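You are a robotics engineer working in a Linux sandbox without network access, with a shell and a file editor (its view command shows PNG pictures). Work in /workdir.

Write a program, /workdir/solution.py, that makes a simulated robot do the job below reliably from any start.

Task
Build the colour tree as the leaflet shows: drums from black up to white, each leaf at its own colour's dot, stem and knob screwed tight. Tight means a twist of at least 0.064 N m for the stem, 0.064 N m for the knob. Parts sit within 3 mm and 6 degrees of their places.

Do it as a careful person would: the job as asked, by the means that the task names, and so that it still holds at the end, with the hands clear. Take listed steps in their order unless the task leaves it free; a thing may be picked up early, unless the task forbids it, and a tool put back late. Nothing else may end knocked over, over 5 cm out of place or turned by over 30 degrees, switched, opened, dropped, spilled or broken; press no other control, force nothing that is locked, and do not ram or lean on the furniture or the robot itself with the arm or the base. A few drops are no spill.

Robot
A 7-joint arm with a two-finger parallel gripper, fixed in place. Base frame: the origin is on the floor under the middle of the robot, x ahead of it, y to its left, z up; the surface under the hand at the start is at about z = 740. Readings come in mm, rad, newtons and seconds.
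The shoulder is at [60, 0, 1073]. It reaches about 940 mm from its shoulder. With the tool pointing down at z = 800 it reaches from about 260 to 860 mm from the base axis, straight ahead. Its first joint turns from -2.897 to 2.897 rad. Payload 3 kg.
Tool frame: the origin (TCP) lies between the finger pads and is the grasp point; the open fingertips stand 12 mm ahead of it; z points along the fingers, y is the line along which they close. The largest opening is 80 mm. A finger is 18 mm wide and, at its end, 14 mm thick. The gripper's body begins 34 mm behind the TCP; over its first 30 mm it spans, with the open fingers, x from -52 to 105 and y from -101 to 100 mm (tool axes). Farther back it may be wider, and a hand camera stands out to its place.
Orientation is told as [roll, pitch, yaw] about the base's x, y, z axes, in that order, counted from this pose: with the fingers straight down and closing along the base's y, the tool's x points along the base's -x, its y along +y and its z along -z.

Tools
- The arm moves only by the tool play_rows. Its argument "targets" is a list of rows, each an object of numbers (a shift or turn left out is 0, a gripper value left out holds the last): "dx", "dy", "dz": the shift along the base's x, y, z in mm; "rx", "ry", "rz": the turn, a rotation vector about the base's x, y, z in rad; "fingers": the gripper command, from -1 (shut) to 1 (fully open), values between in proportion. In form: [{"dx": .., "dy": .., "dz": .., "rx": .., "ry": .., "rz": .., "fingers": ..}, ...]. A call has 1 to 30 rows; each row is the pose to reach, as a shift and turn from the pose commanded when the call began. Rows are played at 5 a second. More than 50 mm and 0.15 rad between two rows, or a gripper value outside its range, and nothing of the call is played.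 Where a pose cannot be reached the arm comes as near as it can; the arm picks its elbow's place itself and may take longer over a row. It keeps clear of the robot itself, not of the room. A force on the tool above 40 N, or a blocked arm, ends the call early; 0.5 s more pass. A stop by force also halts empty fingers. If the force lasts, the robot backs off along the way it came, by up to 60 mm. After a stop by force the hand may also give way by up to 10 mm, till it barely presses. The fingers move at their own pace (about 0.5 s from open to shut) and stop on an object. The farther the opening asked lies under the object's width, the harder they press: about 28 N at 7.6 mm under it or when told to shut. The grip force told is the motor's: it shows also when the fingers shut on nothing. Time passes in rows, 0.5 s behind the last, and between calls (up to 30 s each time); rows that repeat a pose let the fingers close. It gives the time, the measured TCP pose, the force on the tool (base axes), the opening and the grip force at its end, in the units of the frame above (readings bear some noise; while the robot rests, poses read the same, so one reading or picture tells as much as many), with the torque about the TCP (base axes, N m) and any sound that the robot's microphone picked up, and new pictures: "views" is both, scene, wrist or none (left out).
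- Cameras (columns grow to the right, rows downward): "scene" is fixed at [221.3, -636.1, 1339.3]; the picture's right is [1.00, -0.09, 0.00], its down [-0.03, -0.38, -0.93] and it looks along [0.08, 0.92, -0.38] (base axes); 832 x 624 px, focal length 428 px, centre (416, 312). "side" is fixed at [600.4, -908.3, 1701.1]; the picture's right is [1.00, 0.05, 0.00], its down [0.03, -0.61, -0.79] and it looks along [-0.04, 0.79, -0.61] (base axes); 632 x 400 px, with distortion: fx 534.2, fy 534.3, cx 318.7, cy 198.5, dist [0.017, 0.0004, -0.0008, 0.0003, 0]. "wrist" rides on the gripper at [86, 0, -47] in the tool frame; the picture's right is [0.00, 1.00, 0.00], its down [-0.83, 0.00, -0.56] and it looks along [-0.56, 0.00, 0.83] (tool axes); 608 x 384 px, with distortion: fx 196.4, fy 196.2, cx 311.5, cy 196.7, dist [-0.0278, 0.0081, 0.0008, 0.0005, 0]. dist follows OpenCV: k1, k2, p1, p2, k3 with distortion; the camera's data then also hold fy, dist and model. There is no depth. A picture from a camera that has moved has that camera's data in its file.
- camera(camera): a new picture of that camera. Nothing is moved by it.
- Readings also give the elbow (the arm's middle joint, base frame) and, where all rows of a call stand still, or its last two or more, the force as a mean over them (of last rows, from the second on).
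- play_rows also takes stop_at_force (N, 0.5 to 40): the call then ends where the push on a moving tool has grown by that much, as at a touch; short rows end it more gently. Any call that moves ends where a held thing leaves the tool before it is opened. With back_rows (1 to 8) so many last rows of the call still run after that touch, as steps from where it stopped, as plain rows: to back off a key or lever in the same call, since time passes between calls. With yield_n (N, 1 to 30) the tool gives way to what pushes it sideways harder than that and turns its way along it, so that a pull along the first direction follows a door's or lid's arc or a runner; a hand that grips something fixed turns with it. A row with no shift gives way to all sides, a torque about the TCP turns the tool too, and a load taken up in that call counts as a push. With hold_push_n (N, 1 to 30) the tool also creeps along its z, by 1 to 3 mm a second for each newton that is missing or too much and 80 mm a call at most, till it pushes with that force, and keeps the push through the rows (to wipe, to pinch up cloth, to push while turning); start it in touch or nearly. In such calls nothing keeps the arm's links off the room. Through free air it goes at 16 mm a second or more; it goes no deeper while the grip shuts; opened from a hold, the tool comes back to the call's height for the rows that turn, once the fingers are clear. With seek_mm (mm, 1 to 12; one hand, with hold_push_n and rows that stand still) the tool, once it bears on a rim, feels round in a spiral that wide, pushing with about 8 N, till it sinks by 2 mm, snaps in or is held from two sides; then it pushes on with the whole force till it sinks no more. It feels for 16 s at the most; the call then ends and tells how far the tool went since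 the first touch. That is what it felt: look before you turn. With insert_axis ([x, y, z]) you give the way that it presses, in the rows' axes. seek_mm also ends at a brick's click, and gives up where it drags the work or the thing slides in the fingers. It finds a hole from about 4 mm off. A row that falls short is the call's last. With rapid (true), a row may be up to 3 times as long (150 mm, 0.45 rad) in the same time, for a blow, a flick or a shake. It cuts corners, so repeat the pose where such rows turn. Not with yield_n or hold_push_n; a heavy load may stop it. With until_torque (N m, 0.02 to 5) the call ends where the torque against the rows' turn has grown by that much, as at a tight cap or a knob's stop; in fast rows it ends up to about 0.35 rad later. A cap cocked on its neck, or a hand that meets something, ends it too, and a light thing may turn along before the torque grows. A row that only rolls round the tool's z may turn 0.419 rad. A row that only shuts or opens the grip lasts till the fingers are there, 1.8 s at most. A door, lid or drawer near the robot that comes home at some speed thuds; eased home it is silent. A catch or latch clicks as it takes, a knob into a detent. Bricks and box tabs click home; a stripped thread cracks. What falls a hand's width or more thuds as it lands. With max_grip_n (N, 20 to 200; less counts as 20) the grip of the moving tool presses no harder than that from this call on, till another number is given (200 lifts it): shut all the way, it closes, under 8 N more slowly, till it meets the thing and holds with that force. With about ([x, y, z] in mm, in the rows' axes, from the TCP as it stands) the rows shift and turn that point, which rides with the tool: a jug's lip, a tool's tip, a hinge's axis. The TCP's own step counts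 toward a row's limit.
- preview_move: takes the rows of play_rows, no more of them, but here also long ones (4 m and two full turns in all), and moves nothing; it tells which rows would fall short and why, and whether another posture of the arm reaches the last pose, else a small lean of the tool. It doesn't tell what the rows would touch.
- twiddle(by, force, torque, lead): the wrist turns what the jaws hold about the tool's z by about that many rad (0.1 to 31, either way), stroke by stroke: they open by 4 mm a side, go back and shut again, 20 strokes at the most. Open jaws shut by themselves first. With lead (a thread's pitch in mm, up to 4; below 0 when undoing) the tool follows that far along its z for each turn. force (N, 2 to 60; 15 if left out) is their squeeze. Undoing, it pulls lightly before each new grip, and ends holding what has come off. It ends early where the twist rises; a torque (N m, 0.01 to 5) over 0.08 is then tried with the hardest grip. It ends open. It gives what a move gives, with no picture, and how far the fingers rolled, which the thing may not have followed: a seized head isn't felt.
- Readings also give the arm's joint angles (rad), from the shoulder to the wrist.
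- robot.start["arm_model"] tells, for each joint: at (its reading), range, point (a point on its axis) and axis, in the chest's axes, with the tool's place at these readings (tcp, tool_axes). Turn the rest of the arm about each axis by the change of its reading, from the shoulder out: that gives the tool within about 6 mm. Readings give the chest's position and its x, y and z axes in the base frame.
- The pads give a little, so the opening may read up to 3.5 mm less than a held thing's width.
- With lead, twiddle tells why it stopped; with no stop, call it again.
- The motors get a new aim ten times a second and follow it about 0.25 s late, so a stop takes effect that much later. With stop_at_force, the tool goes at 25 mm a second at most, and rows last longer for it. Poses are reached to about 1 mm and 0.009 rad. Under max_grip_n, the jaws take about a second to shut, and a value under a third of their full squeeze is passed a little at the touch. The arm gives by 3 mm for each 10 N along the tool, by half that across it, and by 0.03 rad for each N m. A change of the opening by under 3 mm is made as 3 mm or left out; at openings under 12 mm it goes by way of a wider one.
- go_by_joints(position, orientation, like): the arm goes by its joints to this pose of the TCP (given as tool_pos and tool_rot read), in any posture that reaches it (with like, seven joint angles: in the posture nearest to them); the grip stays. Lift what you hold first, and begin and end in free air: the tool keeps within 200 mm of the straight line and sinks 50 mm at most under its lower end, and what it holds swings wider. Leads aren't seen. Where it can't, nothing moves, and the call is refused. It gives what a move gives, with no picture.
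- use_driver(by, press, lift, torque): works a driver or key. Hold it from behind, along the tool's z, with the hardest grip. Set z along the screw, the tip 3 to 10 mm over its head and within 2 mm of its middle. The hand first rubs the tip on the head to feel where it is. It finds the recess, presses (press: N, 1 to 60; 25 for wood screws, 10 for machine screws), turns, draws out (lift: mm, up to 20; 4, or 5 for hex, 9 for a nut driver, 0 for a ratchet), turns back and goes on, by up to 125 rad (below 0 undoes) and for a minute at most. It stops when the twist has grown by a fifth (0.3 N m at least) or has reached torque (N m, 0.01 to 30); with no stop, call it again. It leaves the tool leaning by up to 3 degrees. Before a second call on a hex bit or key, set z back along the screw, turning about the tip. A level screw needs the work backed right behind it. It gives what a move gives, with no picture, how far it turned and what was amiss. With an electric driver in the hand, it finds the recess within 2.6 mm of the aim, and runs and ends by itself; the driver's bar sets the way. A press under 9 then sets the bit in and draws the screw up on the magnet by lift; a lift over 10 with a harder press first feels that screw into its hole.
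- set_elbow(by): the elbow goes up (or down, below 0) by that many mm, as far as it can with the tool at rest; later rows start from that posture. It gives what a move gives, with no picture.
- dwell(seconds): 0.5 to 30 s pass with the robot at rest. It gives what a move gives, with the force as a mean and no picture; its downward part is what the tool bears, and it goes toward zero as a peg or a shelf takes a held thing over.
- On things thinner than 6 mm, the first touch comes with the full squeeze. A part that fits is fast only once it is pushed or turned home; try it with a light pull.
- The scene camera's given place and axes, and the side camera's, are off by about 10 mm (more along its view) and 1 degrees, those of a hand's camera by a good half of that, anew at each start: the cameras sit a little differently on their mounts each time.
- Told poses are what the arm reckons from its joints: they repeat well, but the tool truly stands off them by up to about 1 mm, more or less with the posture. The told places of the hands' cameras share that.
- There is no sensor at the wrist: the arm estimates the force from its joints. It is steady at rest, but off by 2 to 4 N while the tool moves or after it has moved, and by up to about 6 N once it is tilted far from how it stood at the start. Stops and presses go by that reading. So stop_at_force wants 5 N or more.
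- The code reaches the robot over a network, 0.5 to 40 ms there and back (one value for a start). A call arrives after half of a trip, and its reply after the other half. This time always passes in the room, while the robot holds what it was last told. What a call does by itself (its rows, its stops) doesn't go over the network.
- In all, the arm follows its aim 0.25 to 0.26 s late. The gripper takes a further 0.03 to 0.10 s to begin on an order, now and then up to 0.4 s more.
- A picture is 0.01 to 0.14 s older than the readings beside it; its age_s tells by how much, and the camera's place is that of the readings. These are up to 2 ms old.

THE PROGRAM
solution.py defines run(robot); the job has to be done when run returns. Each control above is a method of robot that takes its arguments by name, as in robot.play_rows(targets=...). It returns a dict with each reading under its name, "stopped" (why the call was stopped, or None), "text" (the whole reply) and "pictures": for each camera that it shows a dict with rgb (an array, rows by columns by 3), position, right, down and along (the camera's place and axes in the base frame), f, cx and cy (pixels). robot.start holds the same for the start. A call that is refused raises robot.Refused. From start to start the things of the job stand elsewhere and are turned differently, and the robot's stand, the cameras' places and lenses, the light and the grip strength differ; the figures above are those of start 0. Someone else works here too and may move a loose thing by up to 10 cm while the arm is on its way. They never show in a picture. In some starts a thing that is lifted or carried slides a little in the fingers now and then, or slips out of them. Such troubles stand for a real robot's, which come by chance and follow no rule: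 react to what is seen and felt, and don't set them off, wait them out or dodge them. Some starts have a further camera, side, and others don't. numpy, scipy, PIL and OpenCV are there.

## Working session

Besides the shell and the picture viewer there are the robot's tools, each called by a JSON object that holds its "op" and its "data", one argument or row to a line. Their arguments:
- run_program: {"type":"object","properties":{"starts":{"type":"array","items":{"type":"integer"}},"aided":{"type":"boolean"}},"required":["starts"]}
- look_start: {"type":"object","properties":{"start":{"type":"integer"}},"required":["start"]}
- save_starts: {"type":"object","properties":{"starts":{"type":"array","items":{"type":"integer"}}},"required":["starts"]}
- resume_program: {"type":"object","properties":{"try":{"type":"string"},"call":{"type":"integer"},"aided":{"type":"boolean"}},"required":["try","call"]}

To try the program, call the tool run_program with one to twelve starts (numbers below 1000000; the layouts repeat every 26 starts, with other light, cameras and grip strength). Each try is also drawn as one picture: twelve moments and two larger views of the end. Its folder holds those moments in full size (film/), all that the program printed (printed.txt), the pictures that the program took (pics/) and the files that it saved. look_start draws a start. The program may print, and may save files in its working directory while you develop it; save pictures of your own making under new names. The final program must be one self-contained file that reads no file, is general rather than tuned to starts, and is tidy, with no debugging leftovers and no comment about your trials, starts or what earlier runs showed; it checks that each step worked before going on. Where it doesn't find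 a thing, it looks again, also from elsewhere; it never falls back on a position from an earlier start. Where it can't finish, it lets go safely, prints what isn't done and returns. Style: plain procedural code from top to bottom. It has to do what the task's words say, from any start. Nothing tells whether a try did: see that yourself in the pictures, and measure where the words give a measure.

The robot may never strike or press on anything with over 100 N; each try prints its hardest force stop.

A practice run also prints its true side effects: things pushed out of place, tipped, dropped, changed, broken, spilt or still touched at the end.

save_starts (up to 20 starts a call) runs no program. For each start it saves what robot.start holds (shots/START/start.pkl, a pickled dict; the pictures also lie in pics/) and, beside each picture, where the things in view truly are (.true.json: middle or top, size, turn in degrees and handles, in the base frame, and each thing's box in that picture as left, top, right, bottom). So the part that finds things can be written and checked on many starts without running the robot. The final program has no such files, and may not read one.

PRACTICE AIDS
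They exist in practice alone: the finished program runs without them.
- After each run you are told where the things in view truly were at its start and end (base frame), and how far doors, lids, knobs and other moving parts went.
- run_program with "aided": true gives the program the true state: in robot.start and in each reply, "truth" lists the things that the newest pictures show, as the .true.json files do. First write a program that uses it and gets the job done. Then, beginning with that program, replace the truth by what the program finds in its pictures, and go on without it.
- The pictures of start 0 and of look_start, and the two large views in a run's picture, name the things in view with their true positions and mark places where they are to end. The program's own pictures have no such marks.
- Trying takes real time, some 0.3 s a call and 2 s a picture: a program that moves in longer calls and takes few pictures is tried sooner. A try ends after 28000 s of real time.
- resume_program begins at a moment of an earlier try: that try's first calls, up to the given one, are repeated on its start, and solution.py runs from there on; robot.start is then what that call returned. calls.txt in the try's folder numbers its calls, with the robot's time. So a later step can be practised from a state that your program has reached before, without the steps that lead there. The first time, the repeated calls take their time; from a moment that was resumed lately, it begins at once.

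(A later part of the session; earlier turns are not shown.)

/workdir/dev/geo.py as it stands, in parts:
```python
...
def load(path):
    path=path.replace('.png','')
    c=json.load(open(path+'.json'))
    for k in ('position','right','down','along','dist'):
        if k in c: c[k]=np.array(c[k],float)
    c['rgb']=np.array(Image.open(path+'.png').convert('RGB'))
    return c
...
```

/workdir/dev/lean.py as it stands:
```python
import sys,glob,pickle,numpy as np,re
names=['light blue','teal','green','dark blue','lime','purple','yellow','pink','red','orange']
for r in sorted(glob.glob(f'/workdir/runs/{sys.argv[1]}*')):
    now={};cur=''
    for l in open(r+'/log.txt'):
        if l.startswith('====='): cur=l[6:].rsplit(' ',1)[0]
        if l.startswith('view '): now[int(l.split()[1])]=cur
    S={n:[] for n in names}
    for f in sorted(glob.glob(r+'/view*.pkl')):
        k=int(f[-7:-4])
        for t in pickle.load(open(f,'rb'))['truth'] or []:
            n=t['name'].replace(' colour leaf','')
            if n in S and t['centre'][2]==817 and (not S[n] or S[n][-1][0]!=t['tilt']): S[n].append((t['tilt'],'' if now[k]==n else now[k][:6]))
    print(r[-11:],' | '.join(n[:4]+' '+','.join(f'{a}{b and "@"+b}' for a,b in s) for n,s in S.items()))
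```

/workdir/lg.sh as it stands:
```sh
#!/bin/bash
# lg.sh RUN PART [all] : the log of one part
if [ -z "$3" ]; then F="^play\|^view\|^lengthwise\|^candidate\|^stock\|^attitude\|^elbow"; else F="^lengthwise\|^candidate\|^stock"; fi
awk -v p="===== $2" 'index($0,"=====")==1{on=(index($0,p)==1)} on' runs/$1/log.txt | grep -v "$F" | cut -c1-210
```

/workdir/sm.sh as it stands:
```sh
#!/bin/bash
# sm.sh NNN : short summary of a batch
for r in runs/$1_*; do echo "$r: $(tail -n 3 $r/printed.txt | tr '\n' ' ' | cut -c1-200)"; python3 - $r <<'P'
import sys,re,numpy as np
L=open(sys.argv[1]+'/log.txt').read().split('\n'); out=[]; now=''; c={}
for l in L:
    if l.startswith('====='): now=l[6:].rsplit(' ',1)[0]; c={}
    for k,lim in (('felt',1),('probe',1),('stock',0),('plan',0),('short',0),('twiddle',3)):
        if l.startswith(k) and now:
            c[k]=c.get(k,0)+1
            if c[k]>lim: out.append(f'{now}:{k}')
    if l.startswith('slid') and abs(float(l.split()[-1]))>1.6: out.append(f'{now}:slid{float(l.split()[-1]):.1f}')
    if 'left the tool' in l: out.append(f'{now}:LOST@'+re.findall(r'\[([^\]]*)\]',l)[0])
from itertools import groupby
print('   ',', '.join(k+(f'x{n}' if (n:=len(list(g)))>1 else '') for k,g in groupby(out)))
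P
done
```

{"op": "run_program", "data": {
  "starts": [84,85,90,91,92,93,94,95],
  "aided": true
}}

```text
start 84: the program ran to its end; ended at 1182 s after 554 calls; force stops 0; side effects: none; picture: runs/041_start84/film.png
truly, at the start (base frame, mm): red colour leaf middle [750.0, 237.0, 813.0], turned -123.0 degrees; orange colour leaf middle [406.0, 584.0, 813.0], turned -141.0 degrees; yellow colour leaf middle [814.0, 196.0, 813.0], turned -123.0 degrees; lime colour leaf middle [477.0, 495.0, 813.0], turned -141.0 degrees; green colour leaf middle [382.0, 613.0, 813.0], turned -141.0 degrees; teal colour leaf middle [787.0, 223.0, 813.0], turned -123.0 degrees; light blue colour leaf middle [454.0, 524.0, 813.0], turned -141.0 degrees; dark blue colour leaf middle [846.0, 175.0, 813.0], turned -123.0 degrees; purple colour leaf middle [718.0, 258.0, 813.0], turned -123.0 degrees; pink colour leaf middle [430.0, 554.0, 813.0], turned -141.0 degrees; black drum middle [624.0, 142.0, 752.0], turned 66.0 degrees; dark grey drum middle [255.0, 422.0, 752.0], turned 113.0 degrees; mid grey drum middle [163.0, 502.0, 752.0], turned -40.0 degrees; pale grey drum middle [471.0, 196.0, 752.0], turned -37.0 degrees; white drum middle [283.0, 493.0, 752.0], turned 105.0 degrees; crown disc middle [727.0, 95.0, 747.0], turned 176.0 degrees
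truly, at the end (base frame, mm): red colour leaf middle [512.0, 300.0, 817.0], turned -130.0 degrees; orange colour leaf middle [548.0, 285.0, 817.0], turned -94.0 degrees; yellow colour leaf middle [587.0, 296.0, 817.0], turned -58.0 degrees; lime colour leaf middle [613.0, 326.0, 817.0], turned -22.0 degrees; green colour leaf middle [615.0, 366.0, 817.0], turned 14.0 degrees; teal colour leaf middle [588.0, 393.0, 817.0], turned 51.0 degrees; light blue colour leaf middle [559.0, 414.0, 817.0], turned 87.0 degrees; dark blue colour leaf middle [518.0, 404.0, 817.0], turned 122.0 degrees; purple colour leaf middle [492.0, 374.0, 817.0], turned 158.0 degrees; pink colour leaf middle [490.0, 334.0, 817.0], turned -166.0 degrees; black drum middle [552.0, 350.0, 776.0], turned 88.0 degrees; dark grey drum middle [553.0, 350.0, 800.0], turned 84.0 degrees; mid grey drum middle [553.0, 349.0, 824.0], turned -83.0 degrees; pale grey drum middle [553.0, 350.0, 848.0], turned -26.0 degrees; white drum middle [552.0, 349.0, 871.0], turned 75.0 degrees; crown disc middle [552.0, 350.0, 890.0], turned -165.0 degrees
The colour tree is built.

start 85: the program ran to its end; ended at 1303 s after 651 calls; force stops 0; side effects: none; picture: runs/041_start85/film.png
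truly, at the start (base frame, mm): red colour leaf middle [786.0, 225.0, 813.0], turned -138.0 degrees; orange colour leaf middle [438.0, 682.0, 813.0], turned -148.0 degrees; yellow colour leaf middle [836.0, 168.0, 813.0], turned -138.0 degrees; lime colour leaf middle [498.0, 585.0, 813.0], turned -148.0 degrees; green colour leaf middle [418.0, 714.0, 813.0], turned -148.0 degrees; teal colour leaf middle [817.0, 202.0, 813.0], turned -138.0 degrees; light blue colour leaf middle [478.0, 618.0, 813.0], turned -148.0 degrees; dark blue colour leaf middle [862.0, 140.0, 813.0], turned -138.0 degrees; purple colour leaf middle [761.0, 254.0, 813.0], turned -138.0 degrees; pink colour leaf middle [458.0, 650.0, 813.0], turned -148.0 degrees; black drum middle [644.0, 101.0, 752.0], turned 104.0 degrees; dark grey drum middle [407.0, 312.0, 752.0], turned -163.0 degrees; mid grey drum middle [214.0, 617.0, 752.0], turned -115.0 degrees; pale grey drum middle [689.0, 195.0, 752.0], turned 3.0 degrees; white drum middle [388.0, 515.0, 752.0], turned -13.0 degrees; crown disc middle [760.0, 70.0, 747.0], turned -162.0 degrees
truly, at the end (base frame, mm): red colour leaf middle [547.0, 335.0, 817.0], turned -134.0 degrees; orange colour leaf middle [583.0, 317.0, 817.0], turned -98.0 degrees; yellow colour leaf middle [622.0, 323.0, 817.0], turned -62.0 degrees; lime colour leaf middle [650.0, 352.0, 817.0], turned -27.0 degrees; green colour leaf middle [656.0, 392.0, 817.0], turned 10.0 degrees; teal colour leaf middle [632.0, 422.0, 817.0], turned 46.0 degrees; light blue colour leaf middle [605.0, 445.0, 817.0], turned 82.0 degrees; dark blue colour leaf middle [562.0, 439.0, 817.0], turned 118.0 degrees; purple colour leaf middle [534.0, 410.0, 817.0], turned 154.0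 degrees; pink colour leaf middle [528.0, 370.0, 817.0], turned -170.0 degrees; black drum middle [593.0, 381.0, 776.0], turned 136.0 degrees; dark grey drum middle [593.0, 381.0, 800.0], turned -169.0 degrees; mid grey drum middle [592.0, 381.0, 824.0], turned -158.0 degrees; pale grey drum middle [592.0, 381.0, 848.0], turned 51.0 degrees; white drum middle [592.0, 381.0, 871.0], turned -35.0 degrees; crown disc middle [592.0, 381.0, 890.0], turned -132.0 degrees
The colour tree is built.

start 90: the program ran to its end; ended at 1119 s after 517 calls; force stops 0; side effects: none; picture: runs/041_start90/film.png
truly, at the start (base frame, mm): red colour leaf middle [658.0, 238.0, 813.0], turned -106.0 degrees; orange colour leaf middle [314.0, 546.0, 813.0], turned -126.0 degrees; yellow colour leaf middle [731.0, 217.0, 813.0], turned -106.0 degrees; lime colour leaf middle [406.0, 480.0, 813.0], turned -126.0 degrees; green colour leaf middle [283.0, 568.0, 813.0], turned -126.0 degrees; teal colour leaf middle [697.0, 236.0, 813.0], turned -106.0 degrees; light blue colour leaf middle [376.0, 502.0, 813.0], turned -126.0 degrees; dark blue colour leaf middle [768.0, 207.0, 813.0], turned -106.0 degrees; purple colour leaf middle [622.0, 248.0, 813.0], turned -106.0 degrees; pink colour leaf middle [345.0, 524.0, 813.0], turned -126.0 degrees; black drum middle [443.0, 123.0, 752.0], turned 119.0 degrees; dark grey drum middle [303.0, 273.0, 752.0], turned -58.0 degrees; mid grey drum middle [123.0, 542.0, 752.0], turned 126.0 degrees; pale grey drum middle [546.0, 144.0, 752.0], turned -149.0 degrees; white drum middle [215.0, 407.0, 752.0], turned 39.0 degrees; crown disc middle [660.0, 48.0, 747.0], turned -8.0 degrees
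truly, at the end (base frame, mm): red colour leaf middle [442.0, 301.0, 817.0], turned -135.0 degrees; orange colour leaf middle [477.0, 282.0, 817.0], turned -99.0 degrees; yellow colour leaf middle [516.0, 289.0, 817.0], turned -63.0 degrees; lime colour leaf middle [545.0, 316.0, 817.0], turned -27.0 degrees; green colour leaf middle [551.0, 359.0, 817.0], turned 9.0 degrees; teal colour leaf middle [528.0, 386.0, 817.0], turned 45.0 degrees; light blue colour leaf middle [495.0, 410.0, 817.0], turned 81.0 degrees; dark blue colour leaf middle [458.0, 404.0, 817.0], turned 117.0 degrees; purple colour leaf middle [430.0, 376.0, 817.0], turned 153.0 degrees; pink colour leaf middle [424.0, 337.0, 817.0], turned -171.0 degrees; black drum middle [488.0, 347.0, 776.0], turned 140.0 degrees; dark grey drum middle [488.0, 346.0, 800.0], turned -68.0 degrees; mid grey drum middle [488.0, 346.0, 824.0], turned 82.0 degrees; pale grey drum middle [487.0, 346.0, 848.0], turned -126.0 degrees; white drum middle [488.0, 346.0, 871.0], turned 9.0 degrees; crown disc middle [488.0, 347.0, 890.0], turned 26.0 degrees
The colour tree is built.

start 91: the program ran to its end; ended at 1163 s after 531 calls; force stops 0; side effects: none; picture: runs/041_start91/film.png
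truly, at the start (base frame, mm): red colour leaf middle [612.0, 340.0, 813.0], turned -123.0 degrees; orange colour leaf middle [235.0, 713.0, 813.0], turned -126.0 degrees; yellow colour leaf middle [676.0, 298.0, 813.0], turned -123.0 degrees; lime colour leaf middle [328.0, 646.0, 813.0], turned -126.0 degrees; green colour leaf middle [204.0, 735.0, 813.0], turned -126.0 degrees; teal colour leaf middle [649.0, 326.0, 813.0], turned -123.0 degrees; light blue colour leaf middle [297.0, 668.0, 813.0], turned -126.0 degrees; dark blue colour leaf middle [708.0, 277.0, 813.0], turned -123.0 degrees; purple colour leaf middle [581.0, 361.0, 813.0], turned -123.0 degrees; pink colour leaf middle [266.0, 691.0, 813.0], turned -126.0 degrees; black drum middle [464.0, 180.0, 752.0], turned -25.0 degrees; dark grey drum middle [207.0, 387.0, 752.0], turned 102.0 degrees; mid grey drum middle [111.0, 694.0, 752.0], turned 12.0 degrees; pale grey drum middle [464.0, 284.0, 752.0], turned -180.0 degrees; white drum middle [115.0, 474.0, 752.0], turned 101.0 degrees; crown disc middle [536.0, 110.0, 747.0], turned -123.0 degrees
truly, at the end (base frame, mm): red colour leaf middle [334.0, 404.0, 817.0], turned -134.0 degrees; orange colour leaf middle [370.0, 387.0, 817.0], turned -98.0 degrees; yellow colour leaf middle [410.0, 393.0, 817.0], turned -63.0 degrees; lime colour leaf middle [438.0, 422.0, 817.0], turned -26.0 degrees; green colour leaf middle [443.0, 461.0, 817.0], turned 10.0 degrees; teal colour leaf middle [418.0, 490.0, 817.0], turned 46.0 degrees; light blue colour leaf middle [389.0, 515.0, 817.0], turned 82.0 degrees; dark blue colour leaf middle [349.0, 508.0, 817.0], turned 118.0 degrees; purple colour leaf middle [322.0, 479.0, 817.0], turned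 154.0 degrees; pink colour leaf middle [315.0, 440.0, 817.0], turned -170.0 degrees; black drum middle [379.0, 451.0, 776.0], turned -1.0 degrees; dark grey drum middle [379.0, 451.0, 800.0], turned 86.0 degrees; mid grey drum middle [379.0, 451.0, 824.0], turned 41.0 degrees; pale grey drum middle [380.0, 450.0, 848.0], turned -155.0 degrees; white drum middle [380.0, 451.0, 871.0], turned 73.0 degrees; crown disc middle [380.0, 451.0, 890.0], turned -82.0 degrees
The colour tree is built.

start 92: the program ran to its end; ended at 1651 s after 583 calls; force stops 0; side effects: none; picture: runs/041_start92/film.png
truly, at the start (base frame, mm): red colour leaf middle [765.0, 102.0, 813.0], turned -166.0 degrees; orange colour leaf middle [316.0, 432.0, 813.0], turned -108.0 degrees; yellow colour leaf middle [783.0, 28.0, 813.0], turned -166.0 degrees; lime colour leaf middle [424.0, 396.0, 813.0], turned -108.0 degrees; green colour leaf middle [280.0, 444.0, 813.0], turned -108.0 degrees; teal colour leaf middle [782.0, 67.0, 813.0], turned -166.0 degrees; light blue colour leaf middle [388.0, 408.0, 813.0], turned -108.0 degrees; dark blue colour leaf middle [792.0, -9.0, 813.0], turned -166.0 degrees; purple colour leaf middle [756.0, 139.0, 813.0], turned -166.0 degrees; pink colour leaf middle [352.0, 420.0, 813.0], turned -108.0 degrees; black drum middle [565.0, -49.0, 752.0], turned 136.0 degrees; dark grey drum middle [335.0, 257.0, 752.0], turned -37.0 degrees; mid grey drum middle [162.0, 424.0, 752.0], turned 113.0 degrees; pale grey drum middle [607.0, 46.0, 752.0], turned 142.0 degrees; white drum middle [252.0, 314.0, 752.0], turned 23.0 degrees; crown disc middle [675.0, -135.0, 747.0], turned 82.0 degrees
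truly, at the end (base frame, mm): red colour leaf middle [765.0, 102.0, 813.0], turned -166.0 degrees; orange colour leaf middle [316.0, 432.0, 813.0], turned -108.0 degrees; yellow colour leaf middle [783.0, 28.0, 813.0], turned -166.0 degrees; lime colour leaf middle [424.0, 396.0, 813.0], turned -108.0 degrees; green colour leaf middle [280.0, 444.0, 813.0], turned -108.0 degrees; teal colour leaf middle [782.0, 67.0, 813.0], turned -166.0 degrees; light blue colour leaf middle [482.0, 29.0, 742.0], turned -92.0 degrees; dark blue colour leaf middle [792.0, -9.0, 813.0], turned -166.0 degrees; purple colour leaf middle [756.0, 139.0, 813.0], turned -166.0 degrees; pink colour leaf middle [352.0, 420.0, 813.0], turned -108.0 degrees; black drum middle [523.0, 238.0, 776.0], turned 169.0 degrees; dark grey drum middle [523.0, 238.0, 800.0], turned -54.0 degrees; mid grey drum middle [523.0, 238.0, 824.0], turned 50.0 degrees; pale grey drum middle [523.0, 238.0, 848.0], turned 164.0 degrees; white drum middle [522.0, 238.0, 872.0], turned -9.0 degrees; crown disc middle [675.0, -135.0, 747.0], turned 82.0 degrees
Stopped: the light blue could not be fitted.
Not done: light blue, teal, green, dark blue, lime, purple, yellow, pink, red, orange, crown, knob

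start 93: the program ran to its end; ended at 1506 s after 710 calls; force stops 0; side effects: none; picture: runs/041_start93/film.png
truly, at the start (base frame, mm): red colour leaf middle [789.0, 166.0, 813.0], turned -150.0 degrees; orange colour leaf middle [406.0, 519.0, 813.0], turned -142.0 degrees; yellow colour leaf middle [827.0, 100.0, 813.0], turned -150.0 degrees; lime colour leaf middle [477.0, 430.0, 813.0], turned -142.0 degrees; green colour leaf middle [383.0, 549.0, 813.0], turned -142.0 degrees; teal colour leaf middle [816.0, 137.0, 813.0], turned -150.0 degrees; light blue colour leaf middle [453.0, 460.0, 813.0], turned -142.0 degrees; dark blue colour leaf middle [846.0, 67.0, 813.0], turned -150.0 degrees; purple colour leaf middle [770.0, 198.0, 813.0], turned -150.0 degrees; pink colour leaf middle [430.0, 490.0, 813.0], turned -142.0 degrees; black drum middle [631.0, -23.0, 752.0], turned 20.0 degrees; dark grey drum middle [382.0, 318.0, 752.0], turned 127.0 degrees; mid grey drum middle [315.0, 448.0, 752.0], turned -139.0 degrees; pale grey drum middle [425.0, 153.0, 752.0], turned -11.0 degrees; white drum middle [291.0, 324.0, 752.0], turned 72.0 degrees; crown disc middle [716.0, -168.0, 747.0], turned 21.0 degrees
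truly, at the end (base frame, mm): red colour leaf middle [513.0, 230.0, 817.0], turned -133.0 degrees; orange colour leaf middle [549.0, 212.0, 817.0], turned -98.0 degrees; yellow colour leaf middle [588.0, 219.0, 817.0], turned -61.0 degrees; lime colour leaf middle [617.0, 251.0, 817.0], turned -25.0 degrees; green colour leaf middle [621.0, 288.0, 817.0], turned 11.0 degrees; teal colour leaf middle [596.0, 318.0, 817.0], turned 47.0 degrees; light blue colour leaf middle [565.0, 340.0, 817.0], turned 83.0 degrees; dark blue colour leaf middle [526.0, 333.0, 817.0], turned 119.0 degrees; purple colour leaf middle [498.0, 305.0, 817.0], turned 155.0 degrees; pink colour leaf middle [493.0, 265.0, 817.0], turned -169.0 degrees; black drum middle [557.0, 277.0, 776.0], turned 44.0 degrees; dark grey drum middle [557.0, 277.0, 800.0], turned 112.0 degrees; mid grey drum middle [557.0, 276.0, 824.0], turned -140.0 degrees; pale grey drum middle [557.0, 276.0, 848.0], turned -6.0 degrees; white drum middle [557.0, 276.0, 871.0], turned 46.0 degrees; crown disc middle [556.0, 277.0, 890.0], turned 64.0 degrees
The colour tree is built.

start 94: the program ran to its end; ended at 1204 s after 557 calls; force stops 0; side effects: none; picture: runs/041_start94/film.png
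truly, at the start (base frame, mm): red colour leaf middle [624.0, 195.0, 813.0], turned -131.0 degrees; orange colour leaf middle [328.0, 628.0, 813.0], turned -140.0 degrees; yellow colour leaf middle [682.0, 145.0, 813.0], turned -131.0 degrees; lime colour leaf middle [401.0, 541.0, 813.0], turned -140.0 degrees; green colour leaf middle [303.0, 657.0, 813.0], turned -140.0 degrees; teal colour leaf middle [659.0, 176.0, 813.0], turned -131.0 degrees; light blue colour leaf middle [377.0, 570.0, 813.0], turned -140.0 degrees; dark blue colour leaf middle [711.0, 120.0, 813.0], turned -131.0 degrees; purple colour leaf middle [595.0, 219.0, 813.0], turned -131.0 degrees; pink colour leaf middle [352.0, 599.0, 813.0], turned -140.0 degrees; black drum middle [542.0, 107.0, 752.0], turned 50.0 degrees; dark grey drum middle [239.0, 328.0, 752.0], turned -173.0 degrees; mid grey drum middle [251.0, 422.0, 752.0], turned -176.0 degrees; pale grey drum middle [480.0, 80.0, 752.0], turned 137.0 degrees; white drum middle [151.0, 415.0, 752.0], turned 78.0 degrees; crown disc middle [382.0, 188.0, 747.0], turned -157.0 degrees
truly, at the end (base frame, mm): red colour leaf middle [441.0, 297.0, 817.0], turned -132.0 degrees; orange colour leaf middle [477.0, 280.0, 817.0], turned -96.0 degrees; yellow colour leaf middle [519.0, 290.0, 817.0], turned -60.0 degrees; lime colour leaf middle [543.0, 318.0, 817.0], turned -24.0 degrees; green colour leaf middle [548.0, 358.0, 817.0], turned 12.0 degrees; teal colour leaf middle [520.0, 388.0, 817.0], turned 48.0 degrees; light blue colour leaf middle [491.0, 410.0, 817.0], turned 84.0 degrees; dark blue colour leaf middle [452.0, 401.0, 817.0], turned 120.0 degrees; purple colour leaf middle [425.0, 371.0, 817.0], turned 156.0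 degrees; pink colour leaf middle [421.0, 332.0, 817.0], turned -168.0 degrees; black drum middle [484.0, 345.0, 776.0], turned 77.0 degrees; dark grey drum middle [484.0, 345.0, 800.0], turned 165.0 degrees; mid grey drum middle [484.0, 345.0, 824.0], turned 155.0 degrees; pale grey drum middle [484.0, 344.0, 848.0], turned 166.0 degrees; white drum middle [484.0, 344.0, 871.0], turned 39.0 degrees; crown disc middle [484.0, 344.0, 890.0], turned -150.0 degrees
The colour tree is built.

start 95: the program ran to its end; ended at 1227 s after 597 calls; force stops 0; side effects: none; picture: runs/041_start95/film.png
truly, at the start (base frame, mm): red colour leaf middle [809.0, 52.0, 813.0], turned -105.0 degrees; orange colour leaf middle [410.0, 376.0, 813.0], turned -139.0 degrees; yellow colour leaf middle [882.0, 32.0, 813.0], turned -105.0 degrees; lime colour leaf middle [485.0, 291.0, 813.0], turned -139.0 degrees; green colour leaf middle [385.0, 405.0, 813.0], turned -139.0 degrees; teal colour leaf middle [848.0, 50.0, 813.0], turned -105.0 degrees; light blue colour leaf middle [460.0, 319.0, 813.0], turned -139.0 degrees; dark blue colour leaf middle [919.0, 22.0, 813.0], turned -105.0 degrees; purple colour leaf middle [772.0, 62.0, 813.0], turned -105.0 degrees; pink colour leaf middle [435.0, 348.0, 813.0], turned -139.0 degrees; black drum middle [621.0, -144.0, 752.0], turned 5.0 degrees; dark grey drum middle [410.0, 132.0, 752.0], turned -177.0 degrees; mid grey drum middle [215.0, 408.0, 752.0], turned 110.0 degrees; pale grey drum middle [558.0, -35.0, 752.0], turned 66.0 degrees; white drum middle [371.0, 220.0, 752.0], turned -102.0 degrees; crown disc middle [690.0, -35.0, 747.0], turned 126.0 degrees
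truly, at the end (base frame, mm): red colour leaf middle [547.0, 124.0, 817.0], turned -136.0 degrees; orange colour leaf middle [582.0, 105.0, 817.0], turned -100.0 degrees; yellow colour leaf middle [621.0, 111.0, 817.0], turned -64.0 degrees; lime colour leaf middle [651.0, 141.0, 817.0], turned -28.0 degrees; green colour leaf middle [656.0, 180.0, 817.0], turned 8.0 degrees; teal colour leaf middle [634.0, 208.0, 817.0], turned 44.0 degrees; light blue colour leaf middle [604.0, 232.0, 817.0], turned 80.0 degrees; dark blue colour leaf middle [565.0, 227.0, 817.0], turned 116.0 degrees; purple colour leaf middle [536.0, 199.0, 817.0], turned 152.0 degrees; pink colour leaf middle [528.0, 159.0, 817.0], turned -172.0 degrees; black drum middle [593.0, 168.0, 776.0], turned 38.0 degrees; dark grey drum middle [593.0, 169.0, 800.0], turned -180.0 degrees; mid grey drum middle [593.0, 168.0, 824.0], turned 61.0 degrees; pale grey drum middle [594.0, 169.0, 848.0], turned 87.0 degrees; white drum middle [593.0, 168.0, 871.0], turned -119.0 degrees; crown disc middle [593.0, 169.0, 890.0], turned 161.0 degrees
The colour tree is built.
```

```bash
cd /workdir; ./sm.sh 041; python3 dev/lean.py 041; grep -h "^placed" runs/041*/log.txt | grep -v "drum\|crown" | awk '{print $(NF-2-( $(NF-1)=="light"||$(NF-1)=="dark"))}' | tr '\n' ' '; echo; ./lg.sh 041_start92 "light blue" | grep -v "^true" | head -70
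```

```text
runs/041_start84: The colour tree is built. 
    pale grey drum:felt, light blue:slid20.5, dark blue:plan, crown:slid4.4, crown:felt, knob:feltx2
runs/041_start85: The colour tree is built. 
    stem:felt, green:plan, dark blue:plan, red:plan, orange:plan
runs/041_start90: The colour tree is built. 
    
runs/041_start91: The colour tree is built. 
    pale grey drum:stock
runs/041_start92: Stopped: the light blue could not be fitted. Not done: light blue, teal, green, dark blue, lime, purple, yellow, pink, red, orange, crown, knob 
    light blue:shortx16, light blue:stock, light blue:shortx16, light blue:stock, light blue:shortx16
runs/041_start93: The colour tree is built. 
    dark blue:plan, crown:stockx5
runs/041_start94: The colour tree is built. 
    mid grey drum:stock, orange:slid13.3
runs/041_start95: The colour tree is built. 
    pale grey drum:felt, teal:plan, yellow:probe, red:plan
041_start84 ligh 2,0,2@dark b,3@yellow | teal 0 | gree 0 | dark 3,2,0@lime | lime 0 | purp 0 | yell 0 | pink 0 | red 0 | oran 0
041_start85 ligh 0,2@dark b,3@yellow | teal 0 | gree 0 | dark 3,0 | lime 0 | purp 0 | yell 0 | pink 0 | red 0 | oran 0
041_start90 ligh 0,1@teal,2@lime,3@knob | teal 3,0 | gree 0,2@lime,3@red | dark 0 | lime 2,0 | purp 0 | yell 0 | pink 0 | red 0 | oran 0
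041_start91 ligh 0 | teal 0 | gree 0 | dark 0 | lime 0 | purp 0 | yell 0 | pink 0 | red 0 | oran 0
041_start92 ligh  | teal  | gree  | dark  | lime  | purp  | yell  | pink  | red  | oran 
041_start93 ligh 0 | teal 0 | gree 0 | dark 0 | lime 3,0,3@yellow | purp 0 | yell 3,0 | pink 0 | red 0 | oran 0
041_start94 ligh 0 | teal 3,0,3@green | gree 3,0 | dark 0 | lime 0 | purp 0,1@pink,0@red | yell 0,2@orange,3@knob | pink 1,0 | red 0 | oran 3,0
041_start95 ligh 0 | teal 0 | gree 0,2@lime,3@purple | dark 0 | lime 1,0,1@yellow,2@pink,3@orange | purp 0 | yell 2,0 | pink 0 | red 0 | oran 0
-5.24 -0.194 -0.335 0.247 4.592 2.399 0.388 -0.494 0.829 0.124 0.406 0.688 -0.644 -0.203 -0.353 4.864 -1.094 -0.203 -0.203 0.088 -0.935 -0.512 0.097 0.097 6.288 0.115 0.397 -0.344 5.143 0.538 -0.794 0.388 -0.494 -0.626 0.088 -0.353 -0.653 -0.644 -0.503 -0.953 -0.044 -0.512 -0.485 -0.503 -0.653 0.106 -0.044 0.247 -0.785 -6.608 -0.353 -0.776 6.82 0.115 -0.935 -0.185 -0.044 0.247 -5.935 -0.203 6.091 -0.071 -0.185 -0.512 -0.803 -0.512 -3.176 -0.353 -0.803 -6.703 -0.485 0.097 -0.459 -0.794 -0.194 2.17 -0.935 -0.044 -5.753 -0.944 -0.626 -0.335 -0.476 
===== light blue 427.9
leaf light blue [402.253 448.353  -1.902] [ 1.216  1.067 -6.289] 0.571 light blue
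base [522.839 237.803   0.122] [ 0.366  0.239 -0.   ] 9 9 0.154
short ['joint angles: [-2.213, -0.33, 2.82, 2.046, 0.021, 0.901, -3.648]', 'out of reach, approached as far as the arm can: row 2 (row 2: joint 3, 7 at its end (1 is at the shoulder); short by 2.0 mm and 0.07 r
short ['joint angles: [-2.204, -0.332, 2.819, 2.046, 0.003, 0.902, -3.656]', 'out of reach, approached as far as the arm can: row 3 (row 3: joint 3, 7 at its end (1 is at the shoulder); short by 3.0 mm and 0.05
short ['joint angles: [-2.227, -0.325, 2.848, 2.054, -0.028, 0.892, -3.649]', 'out of reach, approached as far as the arm can: row 5 (row 5: joint 3, 7 at its end (1 is at the shoulder); short by 3.0 mm and 0.0
short ['joint angles: [-2.213, -0.321, 2.843, 2.061, -0.052, 0.885, -3.646]', 'out of reach, approached as far as the arm can: row 9 (row 9: joint 3, 7 at its end (1 is at the shoulder); short by 3.0 mm and 0.0
base [522.903 237.68    0.122] [ 0.064 -0.123 -0.   ] 9 9 0.145
short ['joint angles: [-2.22, -0.332, 2.826, 2.042, 0.03, 0.904, -3.653]', 'out of reach, approached as far as the arm can: row 2 (row 2: joint 3, 7 at its end (1 is at the shoulder); short by 2.0 mm and 0.07 r
short ['joint angles: [-2.208, -0.332, 2.822, 2.046, 0.005, 0.901, -3.653]', 'out of reach, approached as far as the arm can: row 3 (row 3: joint 3, 7 at its end (1 is at the shoulder); short by 2.0 mm and 0.05
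short ['joint angles: [-2.194, -0.326, 2.815, 2.056, -0.017, 0.888, -3.651]', 'out of reach, approached as far as the arm can: row 5 (row 5: joint 3, 7 at its end (1 is at the shoulder); short by 3.0 mm and 0.0
short ['joint angles: [-2.225, -0.321, 2.854, 2.059, -0.052, 0.888, -3.648]', 'out of reach, approached as far as the arm can: row 9 (row 9: joint 3, 7 at its end (1 is at the shoulder); short by 3.0 mm and 0.0
base [522.814 237.793   0.122] [-0.088  0.113  0.   ] 9 9 0.107
short ['joint angles: [-2.224, -0.332, 2.833, 2.04, 0.017, 0.909, -3.644]', 'out of reach, approached as far as the arm can: row 2 (row 2: joint 3, 7 at its end (1 is at the shoulder); short by 3.0 mm and 0.07 
short ['joint angles: [-2.217, -0.328, 2.831, 2.049, 0.002, 0.899, -3.655]', 'out of reach, approached as far as the arm can: row 3 (row 3: joint 3, 7 at its end (1 is at the shoulder); short by 3.0 mm and 0.05
short ['joint angles: [-2.201, -0.325, 2.824, 2.058, -0.028, 0.888, -3.649]', 'out of reach, approached as far as the arm can: row 5 (row 5: joint 3, 7 at its end (1 is at the shoulder); short by 3.0 mm and 0.0
short ['joint angles: [-2.192, -0.325, 2.822, 2.058, -0.044, 0.892, -3.658]', 'out of reach, approached as far as the arm can: row 8 (row 8: joint 3, 7 at its end (1 is at the shoulder); short by 3.0 mm and 0.0
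base [522.824 237.759   0.121] [ 0.01  -0.034 -0.   ] 9 9 0.123
short ['joint angles: [-2.22, -0.332, 2.829, 2.046, 0.014, 0.899, -3.646]', 'out of reach, approached as far as the arm can: row 2 (row 2: joint 3, 7 at its end (1 is at the shoulder); short by 2.0 mm and 0.07 
short ['joint angles: [-2.211, -0.328, 2.827, 2.049, -0.002, 0.901, -3.653]', 'out of reach, approached as far as the arm can: row 3 (row 3: joint 3, 7 at its end (1 is at the shoulder); short by 3.0 mm and 0.0
short ['joint angles: [-2.199, -0.323, 2.822, 2.061, -0.024, 0.885, -3.651]', 'out of reach, approached as far as the arm can: row 5 (row 5: joint 3, 7 at its end (1 is at the shoulder); short by 3.0 mm and 0.0
short ['joint angles: [-2.19, -0.325, 2.82, 2.061, -0.04, 0.888, -3.662]', 'out of reach, approached as far as the arm can: row 8 (row 8: joint 3, 7 at its end (1 is at the shoulder); short by 3.0 mm and 0.035 
lay 10.188 False [521.859  34.91  823.009] [1.571 0.    0.8  ]
leaf light blue [402.311 447.894  -1.882] [ 0.058 -0.459  0.021] 0.269 orange
leaf light blue [405.522 445.748  -1.89 ] [ 4.87  -1.095 -6.274] 0.209 orange
fit [2.953 1.333] [4.458 3.048]
loose light blue [478.505  27.452 742.492] tilt 89.809 yaw -91.821 0.977
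flat [478.502  27.048 742.   ] [-0.002 -0.403 -0.   ] 0.397
grip 16.585 (array([-34., -10.,  73.]), array([-0.03184578,  0.        ,  0.        ]), (np.float64(68.0), 1))
reached [0.331 0.564 0.2  ] [-0.1, 0.4, 0.4]
gripped 67.0 68.0
lay -9.112 True [ 560.069 -111.671  752.136] [-2.362 -0.005 -0.002]
flat [ 558.806 -101.43   742.   ] [ 0.263 -1.144  0.   ] 0.472
side [-0.407  0.214  0.4  ] 3.8 [-0.609, 0.906, -0.113, 2.142, 1.693, 1.646, -1.464]
base [522.72  237.789   0.122] [-0.105  0.03   0.   ] 9 9 0.103
short ['joint angles: [-2.21, -0.335, 2.819, 2.042, 0.021, 0.904, -3.653]', 'out of reach, approached as far as the arm can: row 2 (row 2: joint 3, 7 at its end (1 is at the shoulder); short by 2.0 mm and 0.07 
short ['joint angles: [-2.244, -0.33, 2.861, 2.046, -0.012, 0.901, -3.644]', 'out of reach, approached as far as the arm can: row 3 (row 3: joint 3, 7 at its end (1 is at the shoulder); short by 3.0 mm and 0.05
short ['joint angles: [-2.229, -0.323, 2.855, 2.058, -0.04, 0.887, -3.637]', 'out of reach, approached as far as the arm can: row 5 (row 5: joint 3, 7 at its end (1 is at the shoulder); short by 3.0 mm and 0.03
short ['joint angles: [-2.22, -0.323, 2.852, 2.058, -0.056, 0.892, -3.648]', 'out of reach, approached as far as the arm can: row 8 (row 8: joint 3, 7 at its end (1 is at the shoulder); short by 3.0 mm and 0.03
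base [522.86  237.635   0.121] [ 0.14  -0.154 -0.001] 9 9 0.128
short ['joint angles: [-2.218, -0.332, 2.826, 2.044, 0.021, 0.902, -3.655]', 'out of reach, approached as far as the arm can: row 2 (row 2: joint 3, 7 at its end (1 is at the shoulder); short by 3.0 mm and 0.07
short ['joint angles: [-2.21, -0.333, 2.824, 2.044, 0.007, 0.906, -3.656]', 'out of reach, approached as far as the arm can: row 3 (row 3: joint 3, 7 at its end (1 is at the shoulder); short by 3.0 mm and 0.052
short ['joint angles: [-2.194, -0.326, 2.819, 2.056, -0.023, 0.892, -3.649]', 'out of reach, approached as far as the arm can: row 5 (row 5: joint 3, 7 at its end (1 is at the shoulder); short by 3.0 mm and 0.0
short ['joint angles: [-2.187, -0.326, 2.817, 2.056, -0.038, 0.894, -3.66]', 'out of reach, approached as far as the arm can: row 8 (row 8: joint 3, 7 at its end (1 is at the shoulder); short by 3.0 mm and 0.03
base [522.885 237.859   0.122] [0.025 0.224 0.001] 9 9 0.151
short ['joint angles: [-2.217, -0.335, 2.824, 2.042, 0.024, 0.902, -3.655]', 'out of reach, approached as far as the arm can: row 2 (row 2: joint 3, 7 at its end (1 is at the shoulder); short by 2.0 mm and 0.07
short ['joint angles: [-2.203, -0.332, 2.819, 2.046, 0.0, 0.901, -3.653]', 'out of reach, approached as far as the arm can: row 3 (row 3: joint 3, 7 at its end (1 is at the shoulder); short by 2.0 mm and 0.052 
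short ['joint angles: [-2.194, -0.328, 2.817, 2.053, -0.014, 0.895, -3.656]', 'out of reach, approached as far as the arm can: row 5 (row 5: joint 3, 7 at its end (1 is at the shoulder); short by 3.0 mm and 0.0
short ['joint angles: [-2.217, -0.321, 2.848, 2.061, -0.054, 0.881, -3.644]', 'out of reach, approached as far as the arm can: row 9 (row 9: joint 3, 7 at its end (1 is at the shoulder); short by 3.0 mm and 0.0
base [523.025 237.838   0.121] [ 0.14  -0.021 -0.   ] 9 9 0.136
short ['joint angles: [-2.218, -0.335, 2.827, 2.037, 0.019, 0.909, -3.648]', 'out of reach, approached as far as the arm can: row 2 (row 2: joint 3, 7 at its end (1 is at the shoulder); short by 2.0 mm and 0.07
short ['joint angles: [-2.21, -0.332, 2.826, 2.046, 0.005, 0.901, -3.658]', 'out of reach, approached as far as the arm can: row 3 (row 3: joint 3, 7 at its end (1 is at the shoulder); short by 3.0 mm and 0.052
short ['joint angles: [-2.194, -0.328, 2.817, 2.053, -0.026, 0.895, -3.646]', 'out of reach, approached as far as the arm can: row 5 (row 5: joint 3, 7 at its end (1 is at the shoulder); short by 3.0 mm and 0.0
short ['joint angles: [-2.227, -0.321, 2.859, 2.059, -0.058, 0.888, -3.644]', 'out of reach, approached as far as the arm can: row 8 (row 8: joint 3, 7 at its end (1 is at the shoulder); short by 3.0 mm and 0.0
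lay 10.188 False [639.567  16.691 822.832] [-0.   0.  -0.8]
leaf light blue [403.474 447.781  -1.901] [ 2.821  0.938 -6.286] 0.229 orange
leaf light blue [403.436 447.521  -1.907] [ 2.583  0.598 -6.292] 0.271 orange
fit [2.946 1.369] [4.436 2.008]
loose light blue [634.525 -26.742 742.141] tilt 90.022 yaw -179.307 0.992
flat [634.738 -26.555 742.   ] [ 0.194  0.156 -0.006] 0.39
grip 15.028 (array([-51.,  10.,  25.]), array([-1.56423468,  0.        ,  0.        ]), (np.float64(34.0), 1))
reached [ 0.69  -0.013 -0.1  ] [-0.4, -0.4, 3.3]
gripped 33.0 34.0
lay 10.6 True [539.788 -22.32  752.1  ] [0.777 0.    0.   ]
flat [529.232 -69.738 742.   ] [ 0.889 -0.046  0.   ] 0.49
side [0.095 0.488 0.   ] 3.8 [-0.511, 0.88, -0.182, 2.285, 1.733, 1.709, 1.58]
base [522.918 237.791   0.122] [-0.107 -0.047  0.   ] 9 9 0.112
short ['joint angles: [-2.22, -0.333, 2.827, 2.044, 0.019, 0.904, -3.653]', 'out of reach, approached as far as the arm can: row 2 (row 2: joint 3, 7 at its end (1 is at the shoulder); short by 2.0 mm and 0.07 
short ['joint angles: [-2.211, -0.33, 2.826, 2.049, 0.002, 0.895, -3.656]', 'out of reach, approached as far as the arm can: row 3 (row 3: joint 3, 7 at its end (1 is at the shoulder); short by 3.0 mm and 0.052
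short ['joint angles: [-2.199, -0.328, 2.822, 2.054, -0.017, 0.894, -3.656]', 'out of reach, approached as far as the arm can: row 5 (row 5: joint 3, 7 at its end (1 is at the shoulder); short by 3.0 mm and 0.0
```

```bash
cd /workdir && ./lg.sh 041_start92 "light blue" all | grep -v "^true\|^short\|^view" | head -28 | cut -c1-170; python3 - <<'P'
import pickle,glob
s=pickle.load(open(glob.glob('/workdir/shots/*/start.pkl')[0],'rb'))
for k,v in s['arm_model'].items(): print(k,v)
P
```

```text
===== light blue 427.9
play [389.6 412.7 955.3] [1.252 0.004 0.   ] err [0.403 0.468 0.3  ] F [0.1, -1.0, 0.9] 80.0  t 430.9 q3 0.312
elbow [ 0.85   0.098  0.045  2.271 -0.007  0.775 -0.346] [389.6 412.5 955.1] [1.248 0.002 0.   ] 432.0
play [389.7 412.6 915.3] [1.248 0.    0.   ] err [0.503 0.368 0.3  ] F [-1.1, -0.1, 0.7] 30.4  t 433.1 q3 0.051
leaf light blue [402.253 448.353  -1.902] [ 1.216  1.067 -6.289] 0.571 light blue
play [389.8 413.1 895.9] [1.239 0.    0.   ] err [-0.408 -0.269 -0.1  ] F [-0.1, 0.7, 0.6] 17.4  t 434.5 q3 0.051
play [390.1 413.6 864.3] [1.239 0.    0.   ] err [-0.108  0.231  0.3  ] F [1.0, 0.4, -1.1] 17.4  t 436.9 q3 0.052
play [390.3 413.6 891.8] [1.241 0.001 0.   ] err [ 0.092  0.231 -0.2  ] F [0.4, -0.3, -0.4] 3.8  t 439.4 q3 0.059
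play [ 389.8  413.1 1011.9] [1.241 0.001 0.002] err [-0.5 -0.5  0.1] F [-0.1, -0.5, -0.6] 3.8  t 441.1 q3 0.077
play [ 389.7  413.2 1057.6] [1.241 0.001 0.002] err [-0.1    0.1    0.201] F [-0.1, 0.6, 0.6] 3.8  t 442.1 q3 0.082
play [ 528.6  309.3 1057.1] [-1.754  0.005  0.002] err [ 0.343  0.173 -0.299] F [-1.0, 0.2, 0.2] 3.8  t 449.6 q3 1.447
play [ 528.7  309.1 1057.4] [-1.766  0.002 -0.   ] err [ 0.443 -0.027  0.001] F [-0.4, 1.0, 0.0] 3.8  t 450.7 q3 1.447
base [522.839 237.803   0.122] [ 0.366  0.239 -0.   ] 9 9 0.154
play [528.8 309.4 952.1] [-1.766  0.003  0.   ] err [ 0.177  0.035 -0.299] F [-1.2, -0.3, 0.3] 3.8  t 452.2 q3 1.634
play [528.8 312.2 943.9] [-0.267 -0.033 -0.002] err [-0.46   0.227  0.461] F [1.0, -0.3, 0.4] 3.8  t 458.7 q3 1.756
play [529.6 314.8 935.6] [ 1.225 -0.073  0.   ] err [-0.121  0.255  0.821] F [0.3, 0.3, 0.8] 3.8  t 465.3 q3 1.977
play [530.4 316.9 925.8] [ 2.726 -0.109 -0.002] err [ 0.219 -0.218 -0.318] F [0.6, -0.6, 0.3] 3.8  t 471.8 q3 2.25
play [530.6 319.9 918.1] [ 4.222 -0.145  0.003] err [-0.041  0.21   0.643] F [-0.6, -0.6, -0.2] 3.8  t 478.4 q3 2.826
play [528.8 320.7 917.7] [ 4.251 -0.145  0.019] err [-1.933  0.495  1.975] F [0.8, -0.5, -0.8] 3.8  t 479.3 q3 2.82
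play [527.  322.4 917.4] [ 4.278 -0.155  0.028] err [-3.733  2.195  1.675] F [1.7, -0.2, -0.3] 3.8  t 480.5 q3 2.819
play [525.9 323.  917.1] [ 4.297 -0.157  0.04 ] err [-4.833  2.795  1.375] F [-0.5, -0.7, -0.8] 3.8  t 482.0 q3 2.848
play [523.9 323.8 917.1] [ 4.316 -0.164  0.057] err [-5.919  3.066  1.115] F [0.3, 0.4, -1.1] 3.8  t 484.4 q3 2.843
play [524.  323.8 935.8] [ 4.316 -0.164  0.057] err [0.1 0.  0.7] F [-0.9, 0.5, -1.6] 3.8  t 485.7 q3 2.829
play [526.6 319.8 934.8] [ 2.828 -0.127  0.048] err [-0.374  0.408 -0.164] F [0.0, 0.8, -0.2] 3.8  t 492.5 q3 2.351
play [529.9 314.7 934.5] [ 1.328 -0.082  0.035] err [-0.047 -0.283  0.372] F [0.3, -0.4, 0.3] 3.8  t 499.0 q3 2.084
play [532.7 310.5 933.2] [-0.163 -0.045  0.016] err [-0.221 -0.075 -0.091] F [-1.1, -0.7, 0.0] 3.8  t 505.6 q3 1.843
play [536.1 306.5 932.3] [-1.663 -0.004  0.   ] err [ 0.205  0.333 -0.155] F [-0.1, -0.1, -0.2] 3.8  t 512.1 q3 1.726
play [536.1 306.6 932.1] [-1.763 -0.002 -0.002] err [ 0.007  0.727 -0.299] F [-0.1, 0.7, -0.2] 3.8  t 513.1 q3 1.719
at [0.97791, -0.31625, -0.04311, 2.363, -0.01187, 1.09589, 0.9437]
range [[-2.86234, 2.86234], [-1.72788, 1.72788], [-2.86234, 2.86234], [0.10472, 3.03687], [-2.86234, 2.86234], [-0.57596, 3.12414], [-3.64774, 2.07694]]
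point [[60.0, 0.0, 0.0], [60.0, 0.0, 0.0], [5.1, -81.5, 300.3], [51.8, -18.5, 326.0], [275.2, 287.8, 223.2], [275.2, 287.8, 223.2], [326.6, 359.0, 116.1]]
axis [[0.0, 0.0, 1.0], [-0.8294, 0.5587, 0.0], [-0.1737, -0.2579, 0.9504], [-0.8057, 0.5921, 0.0134], [0.5213, 0.7198, -0.4584], [-0.809, 0.5877, 0.0028], [-0.003, 0.0005, -1.0]]
slides [False, False, False, False, False, False, False]
tcp [326.3, 359.1, 16.1]
tool_axes [[-1.0, 0.0012, 0.003], [0.0012, 1.0, 0.0005], [-0.003, 0.0005, -1.0]]
```

```bash
cd /workdir && ./lg.sh 041_start93 "crown" | grep -v "^true" | head -50 | cut -c1-170; grep "^true" runs/041_start93/log.txt | grep crown | cut -c1-40 | uniq -c; awk '/^stock/{n++} n<1' runs/041_start93/log.txt | grep "^candidate"; grep "^candidate crown" runs/041_start93/log.txt
```

```text
===== crown 898.5
tinted [1.145 1.114 1.104 1.095 0.723]
fits [0.49  0.491 0.49  0.491]
loose crown [ 715.807 -167.51   743.671] tilt 4.739 0.491
fits [0.348 0.348 0.326 0.327]
loose crown [465.459 437.245 766.189] tilt 7.553 0.348
fits [0.306 0.297 0.294 0.306]
loose crown [386.549 539.696 763.217] tilt 15.554 0.306
fits [0.328 0.307 0.31  0.327]
loose crown [767.639 194.011 761.779] tilt 19.659 0.328
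fits [0.342 0.326 0.327 0.326]
loose crown [823.965  72.836 766.887] tilt 17.633 0.342
sight crown [ 713.707 -167.91   740.   ] [-2.1 -0.4  0. ] 0.209
sight crown [ 714.807 -167.41   740.   ] [1.1 0.5 0. ] 0.194
held crown [-0.625  0.    17.101] 27.6
base [556.255 276.232   0.191] [0.092 0.437 0.003] 6 3 0.747
slid crown 0.199
in hand crown [-1.954  0.416 17.303] [-0.625 -0.    17.301] 0.285
felt crown 0 883.7 [0.0, 0.8, -0.1] True
placed crown 1.754
      1 true crown [716.0, -168.0, 747.0] [ -89.
      1 true crown [716.0, -168.0, 747.0] [ 191.
      1 true crown [716.0, -168.0, 747.0] [ 569.
      1 true crown [716.0, -168.0, 747.0] [ 514.
      1 true crown [716.0, -168.0, 747.0] [ 318.
      1 true crown [716.0, -168.0, 747.0] [  40.
      1 true crown [716.0, -168.0, 747.0] [-20.9
      1 true crown [716.0, -168.0, 747.0] [-149.
      1 true crown [716.0, -168.0, 747.0] [-251.
      1 true crown [716.0, -168.0, 747.0] [ -92.
      1 true crown [716.0, -168.0, 747.0] [ 193.
      1 true crown [716.0, -168.0, 747.0] [ 566.
      1 true crown [716.0, -168.0, 747.0] [ 519.
      1 true crown [716.0, -168.0, 747.0] [ 313.
      1 true crown [716.0, -168.0, 747.0] [  41.
      1 true crown [716.0, -168.0, 747.0] [-19.3
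      1 true crown [716.0, -168.0, 747.0] [-148.
      1 true crown [716.0, -168.0, 747.0] [-251.
      1 true crown [716.0, -168.0, 747.0] [ -94.
      1 true crown [716.0, -168.0, 747.0] [ 193.
      1 true crown [716.0, -168.0, 747.0] [ 570.
      1 true crown [716.0, -168.0, 747.0] [ 517.
      1 true crown [716.0, -168.0, 747.0] [ 315.
      1 true crown [716.0, -168.0, 747.0] [  43.
      1 true crown [716.0, -168.0, 747.0] [-20.7
      1 true crown [716.0, -168.0, 747.0] [-147.
      1 true crown [716.0, -168.0, 747.0] [-253.
      1 true crown [716.0, -168.0, 747.0] [ -91.
      1 true crown [716.0, -168.0, 747.0] [ 192.
      1 true crown [716.0, -168.0, 747.0] [ 566.
      1 true crown [716.0, -168.0, 747.0] [ 516.
      1 true crown [716.0, -168.0, 747.0] [ 314.
      1 true crown [716.0, -168.0, 747.0] [  41.
      1 true crown [716.0, -168.0, 747.0] [-20.1
      1 true crown [716.0, -168.0, 747.0] [-148.
      1 true crown [716.0, -168.0, 747.0] [-251.
      1 true crown [716.0, -168.0, 747.0] [ -89.
      1 true crown [716.0, -168.0, 747.0] [ 190.
      1 true crown [716.0, -168.0, 747.0] [ 570.
      1 true crown [716.0, -168.0, 747.0] [ 518.
      1 true crown [716.0, -168.0, 747.0] [ 316.
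      1 true crown [716.0, -168.0, 747.0] [  41.
      1 true crown [716.0, -168.0, 747.0] [-19.6
      1 true crown [716.0, -168.0, 747.0] [-148.
      1 true crown [716.0, -168.0, 747.0] [-253.
      1 true crown [716.0, -168.0, 747.0] [-83.2
      1 true crown [716.0, -168.0, 747.0] [-89.6
      1 true crown [716.0, -168.0, 747.0] [-89.8
      1 true crown [716.0, -168.0, 747.0] [-89.7
      1 true crown [716.0, -168.0, 747.0] [-91.1
      1 true crown [716.0, -168.0, 747.0] [-360.
      1 true crown [716.0, -168.0, 747.0] [379.6
      1 true crown [716.0, -168.0, 747.0] [ 519.
      1 true crown [716.0, -168.0, 747.0] [-118.
      1 true crown [716.0, -168.0, 747.0] [-720.
      1 true crown [716.0, -168.0, 747.0] [-482.
      1 true crown [716.0, -168.0, 747.0] [383.2
      1 true crown [716.0, -168.0, 747.0] [ 643.
      1 true crown [716.0, -168.0, 747.0] [ -28.
      1 true crown [716.0, -168.0, 747.0] [-780.
      1 true crown [716.0, -168.0, 747.0] [-156.
      1 true crown [716.0, -168.0, 747.0] [182.2
      1 true crown [716.0, -168.0, 747.0] [ 235.
      1 true crown [716.0, -168.0, 747.0] [-121.
      1 true crown [716.0, -168.0, 747.0] [-438.
      1 true crown [716.0, -168.0, 747.0] [-118.
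      1 true crown [716.0, -168.0, 747.0] [110.1
      1 true crown [716.0, -168.0, 747.0] [ 163.
      1 true crown [716.0, -168.0, 747.0] [ -92.
      1 true crown [716.0, -168.0, 747.0] [-340.
      1 true crown [716.0, -168.0, 747.0] [ -0.9
      1 true crown [716.0, -168.0, 747.0] [-1.9 
      1 true crown [556.0, 277.0, 937.0] [-1.2  
      1 true crown [556.0, 277.0, 890.0] [-71.2 
      1 true crown [556.0, 277.0, 890.0] [-68.8 
candidate drum 0.621 [290.769 323.204 740.   ] 1.795
candidate drum 0.609 [424.969 152.604 740.   ] 1.28
candidate drum 0.427 [631.069 -23.596 740.   ] 0.342
candidate drum 0.407 [381.469 316.704 740.   ] 0.561
candidate drum 0.366 [314.269 446.804 740.   ] 0.956
candidate knob 0.338 [759.269 -59.096 740.   ] 0.377
candidate holder 0.271 [212.569 390.604 740.   ] 1.54
candidate crown 0.153 [ 716.863 -167.505  740.   ] 0.437
```

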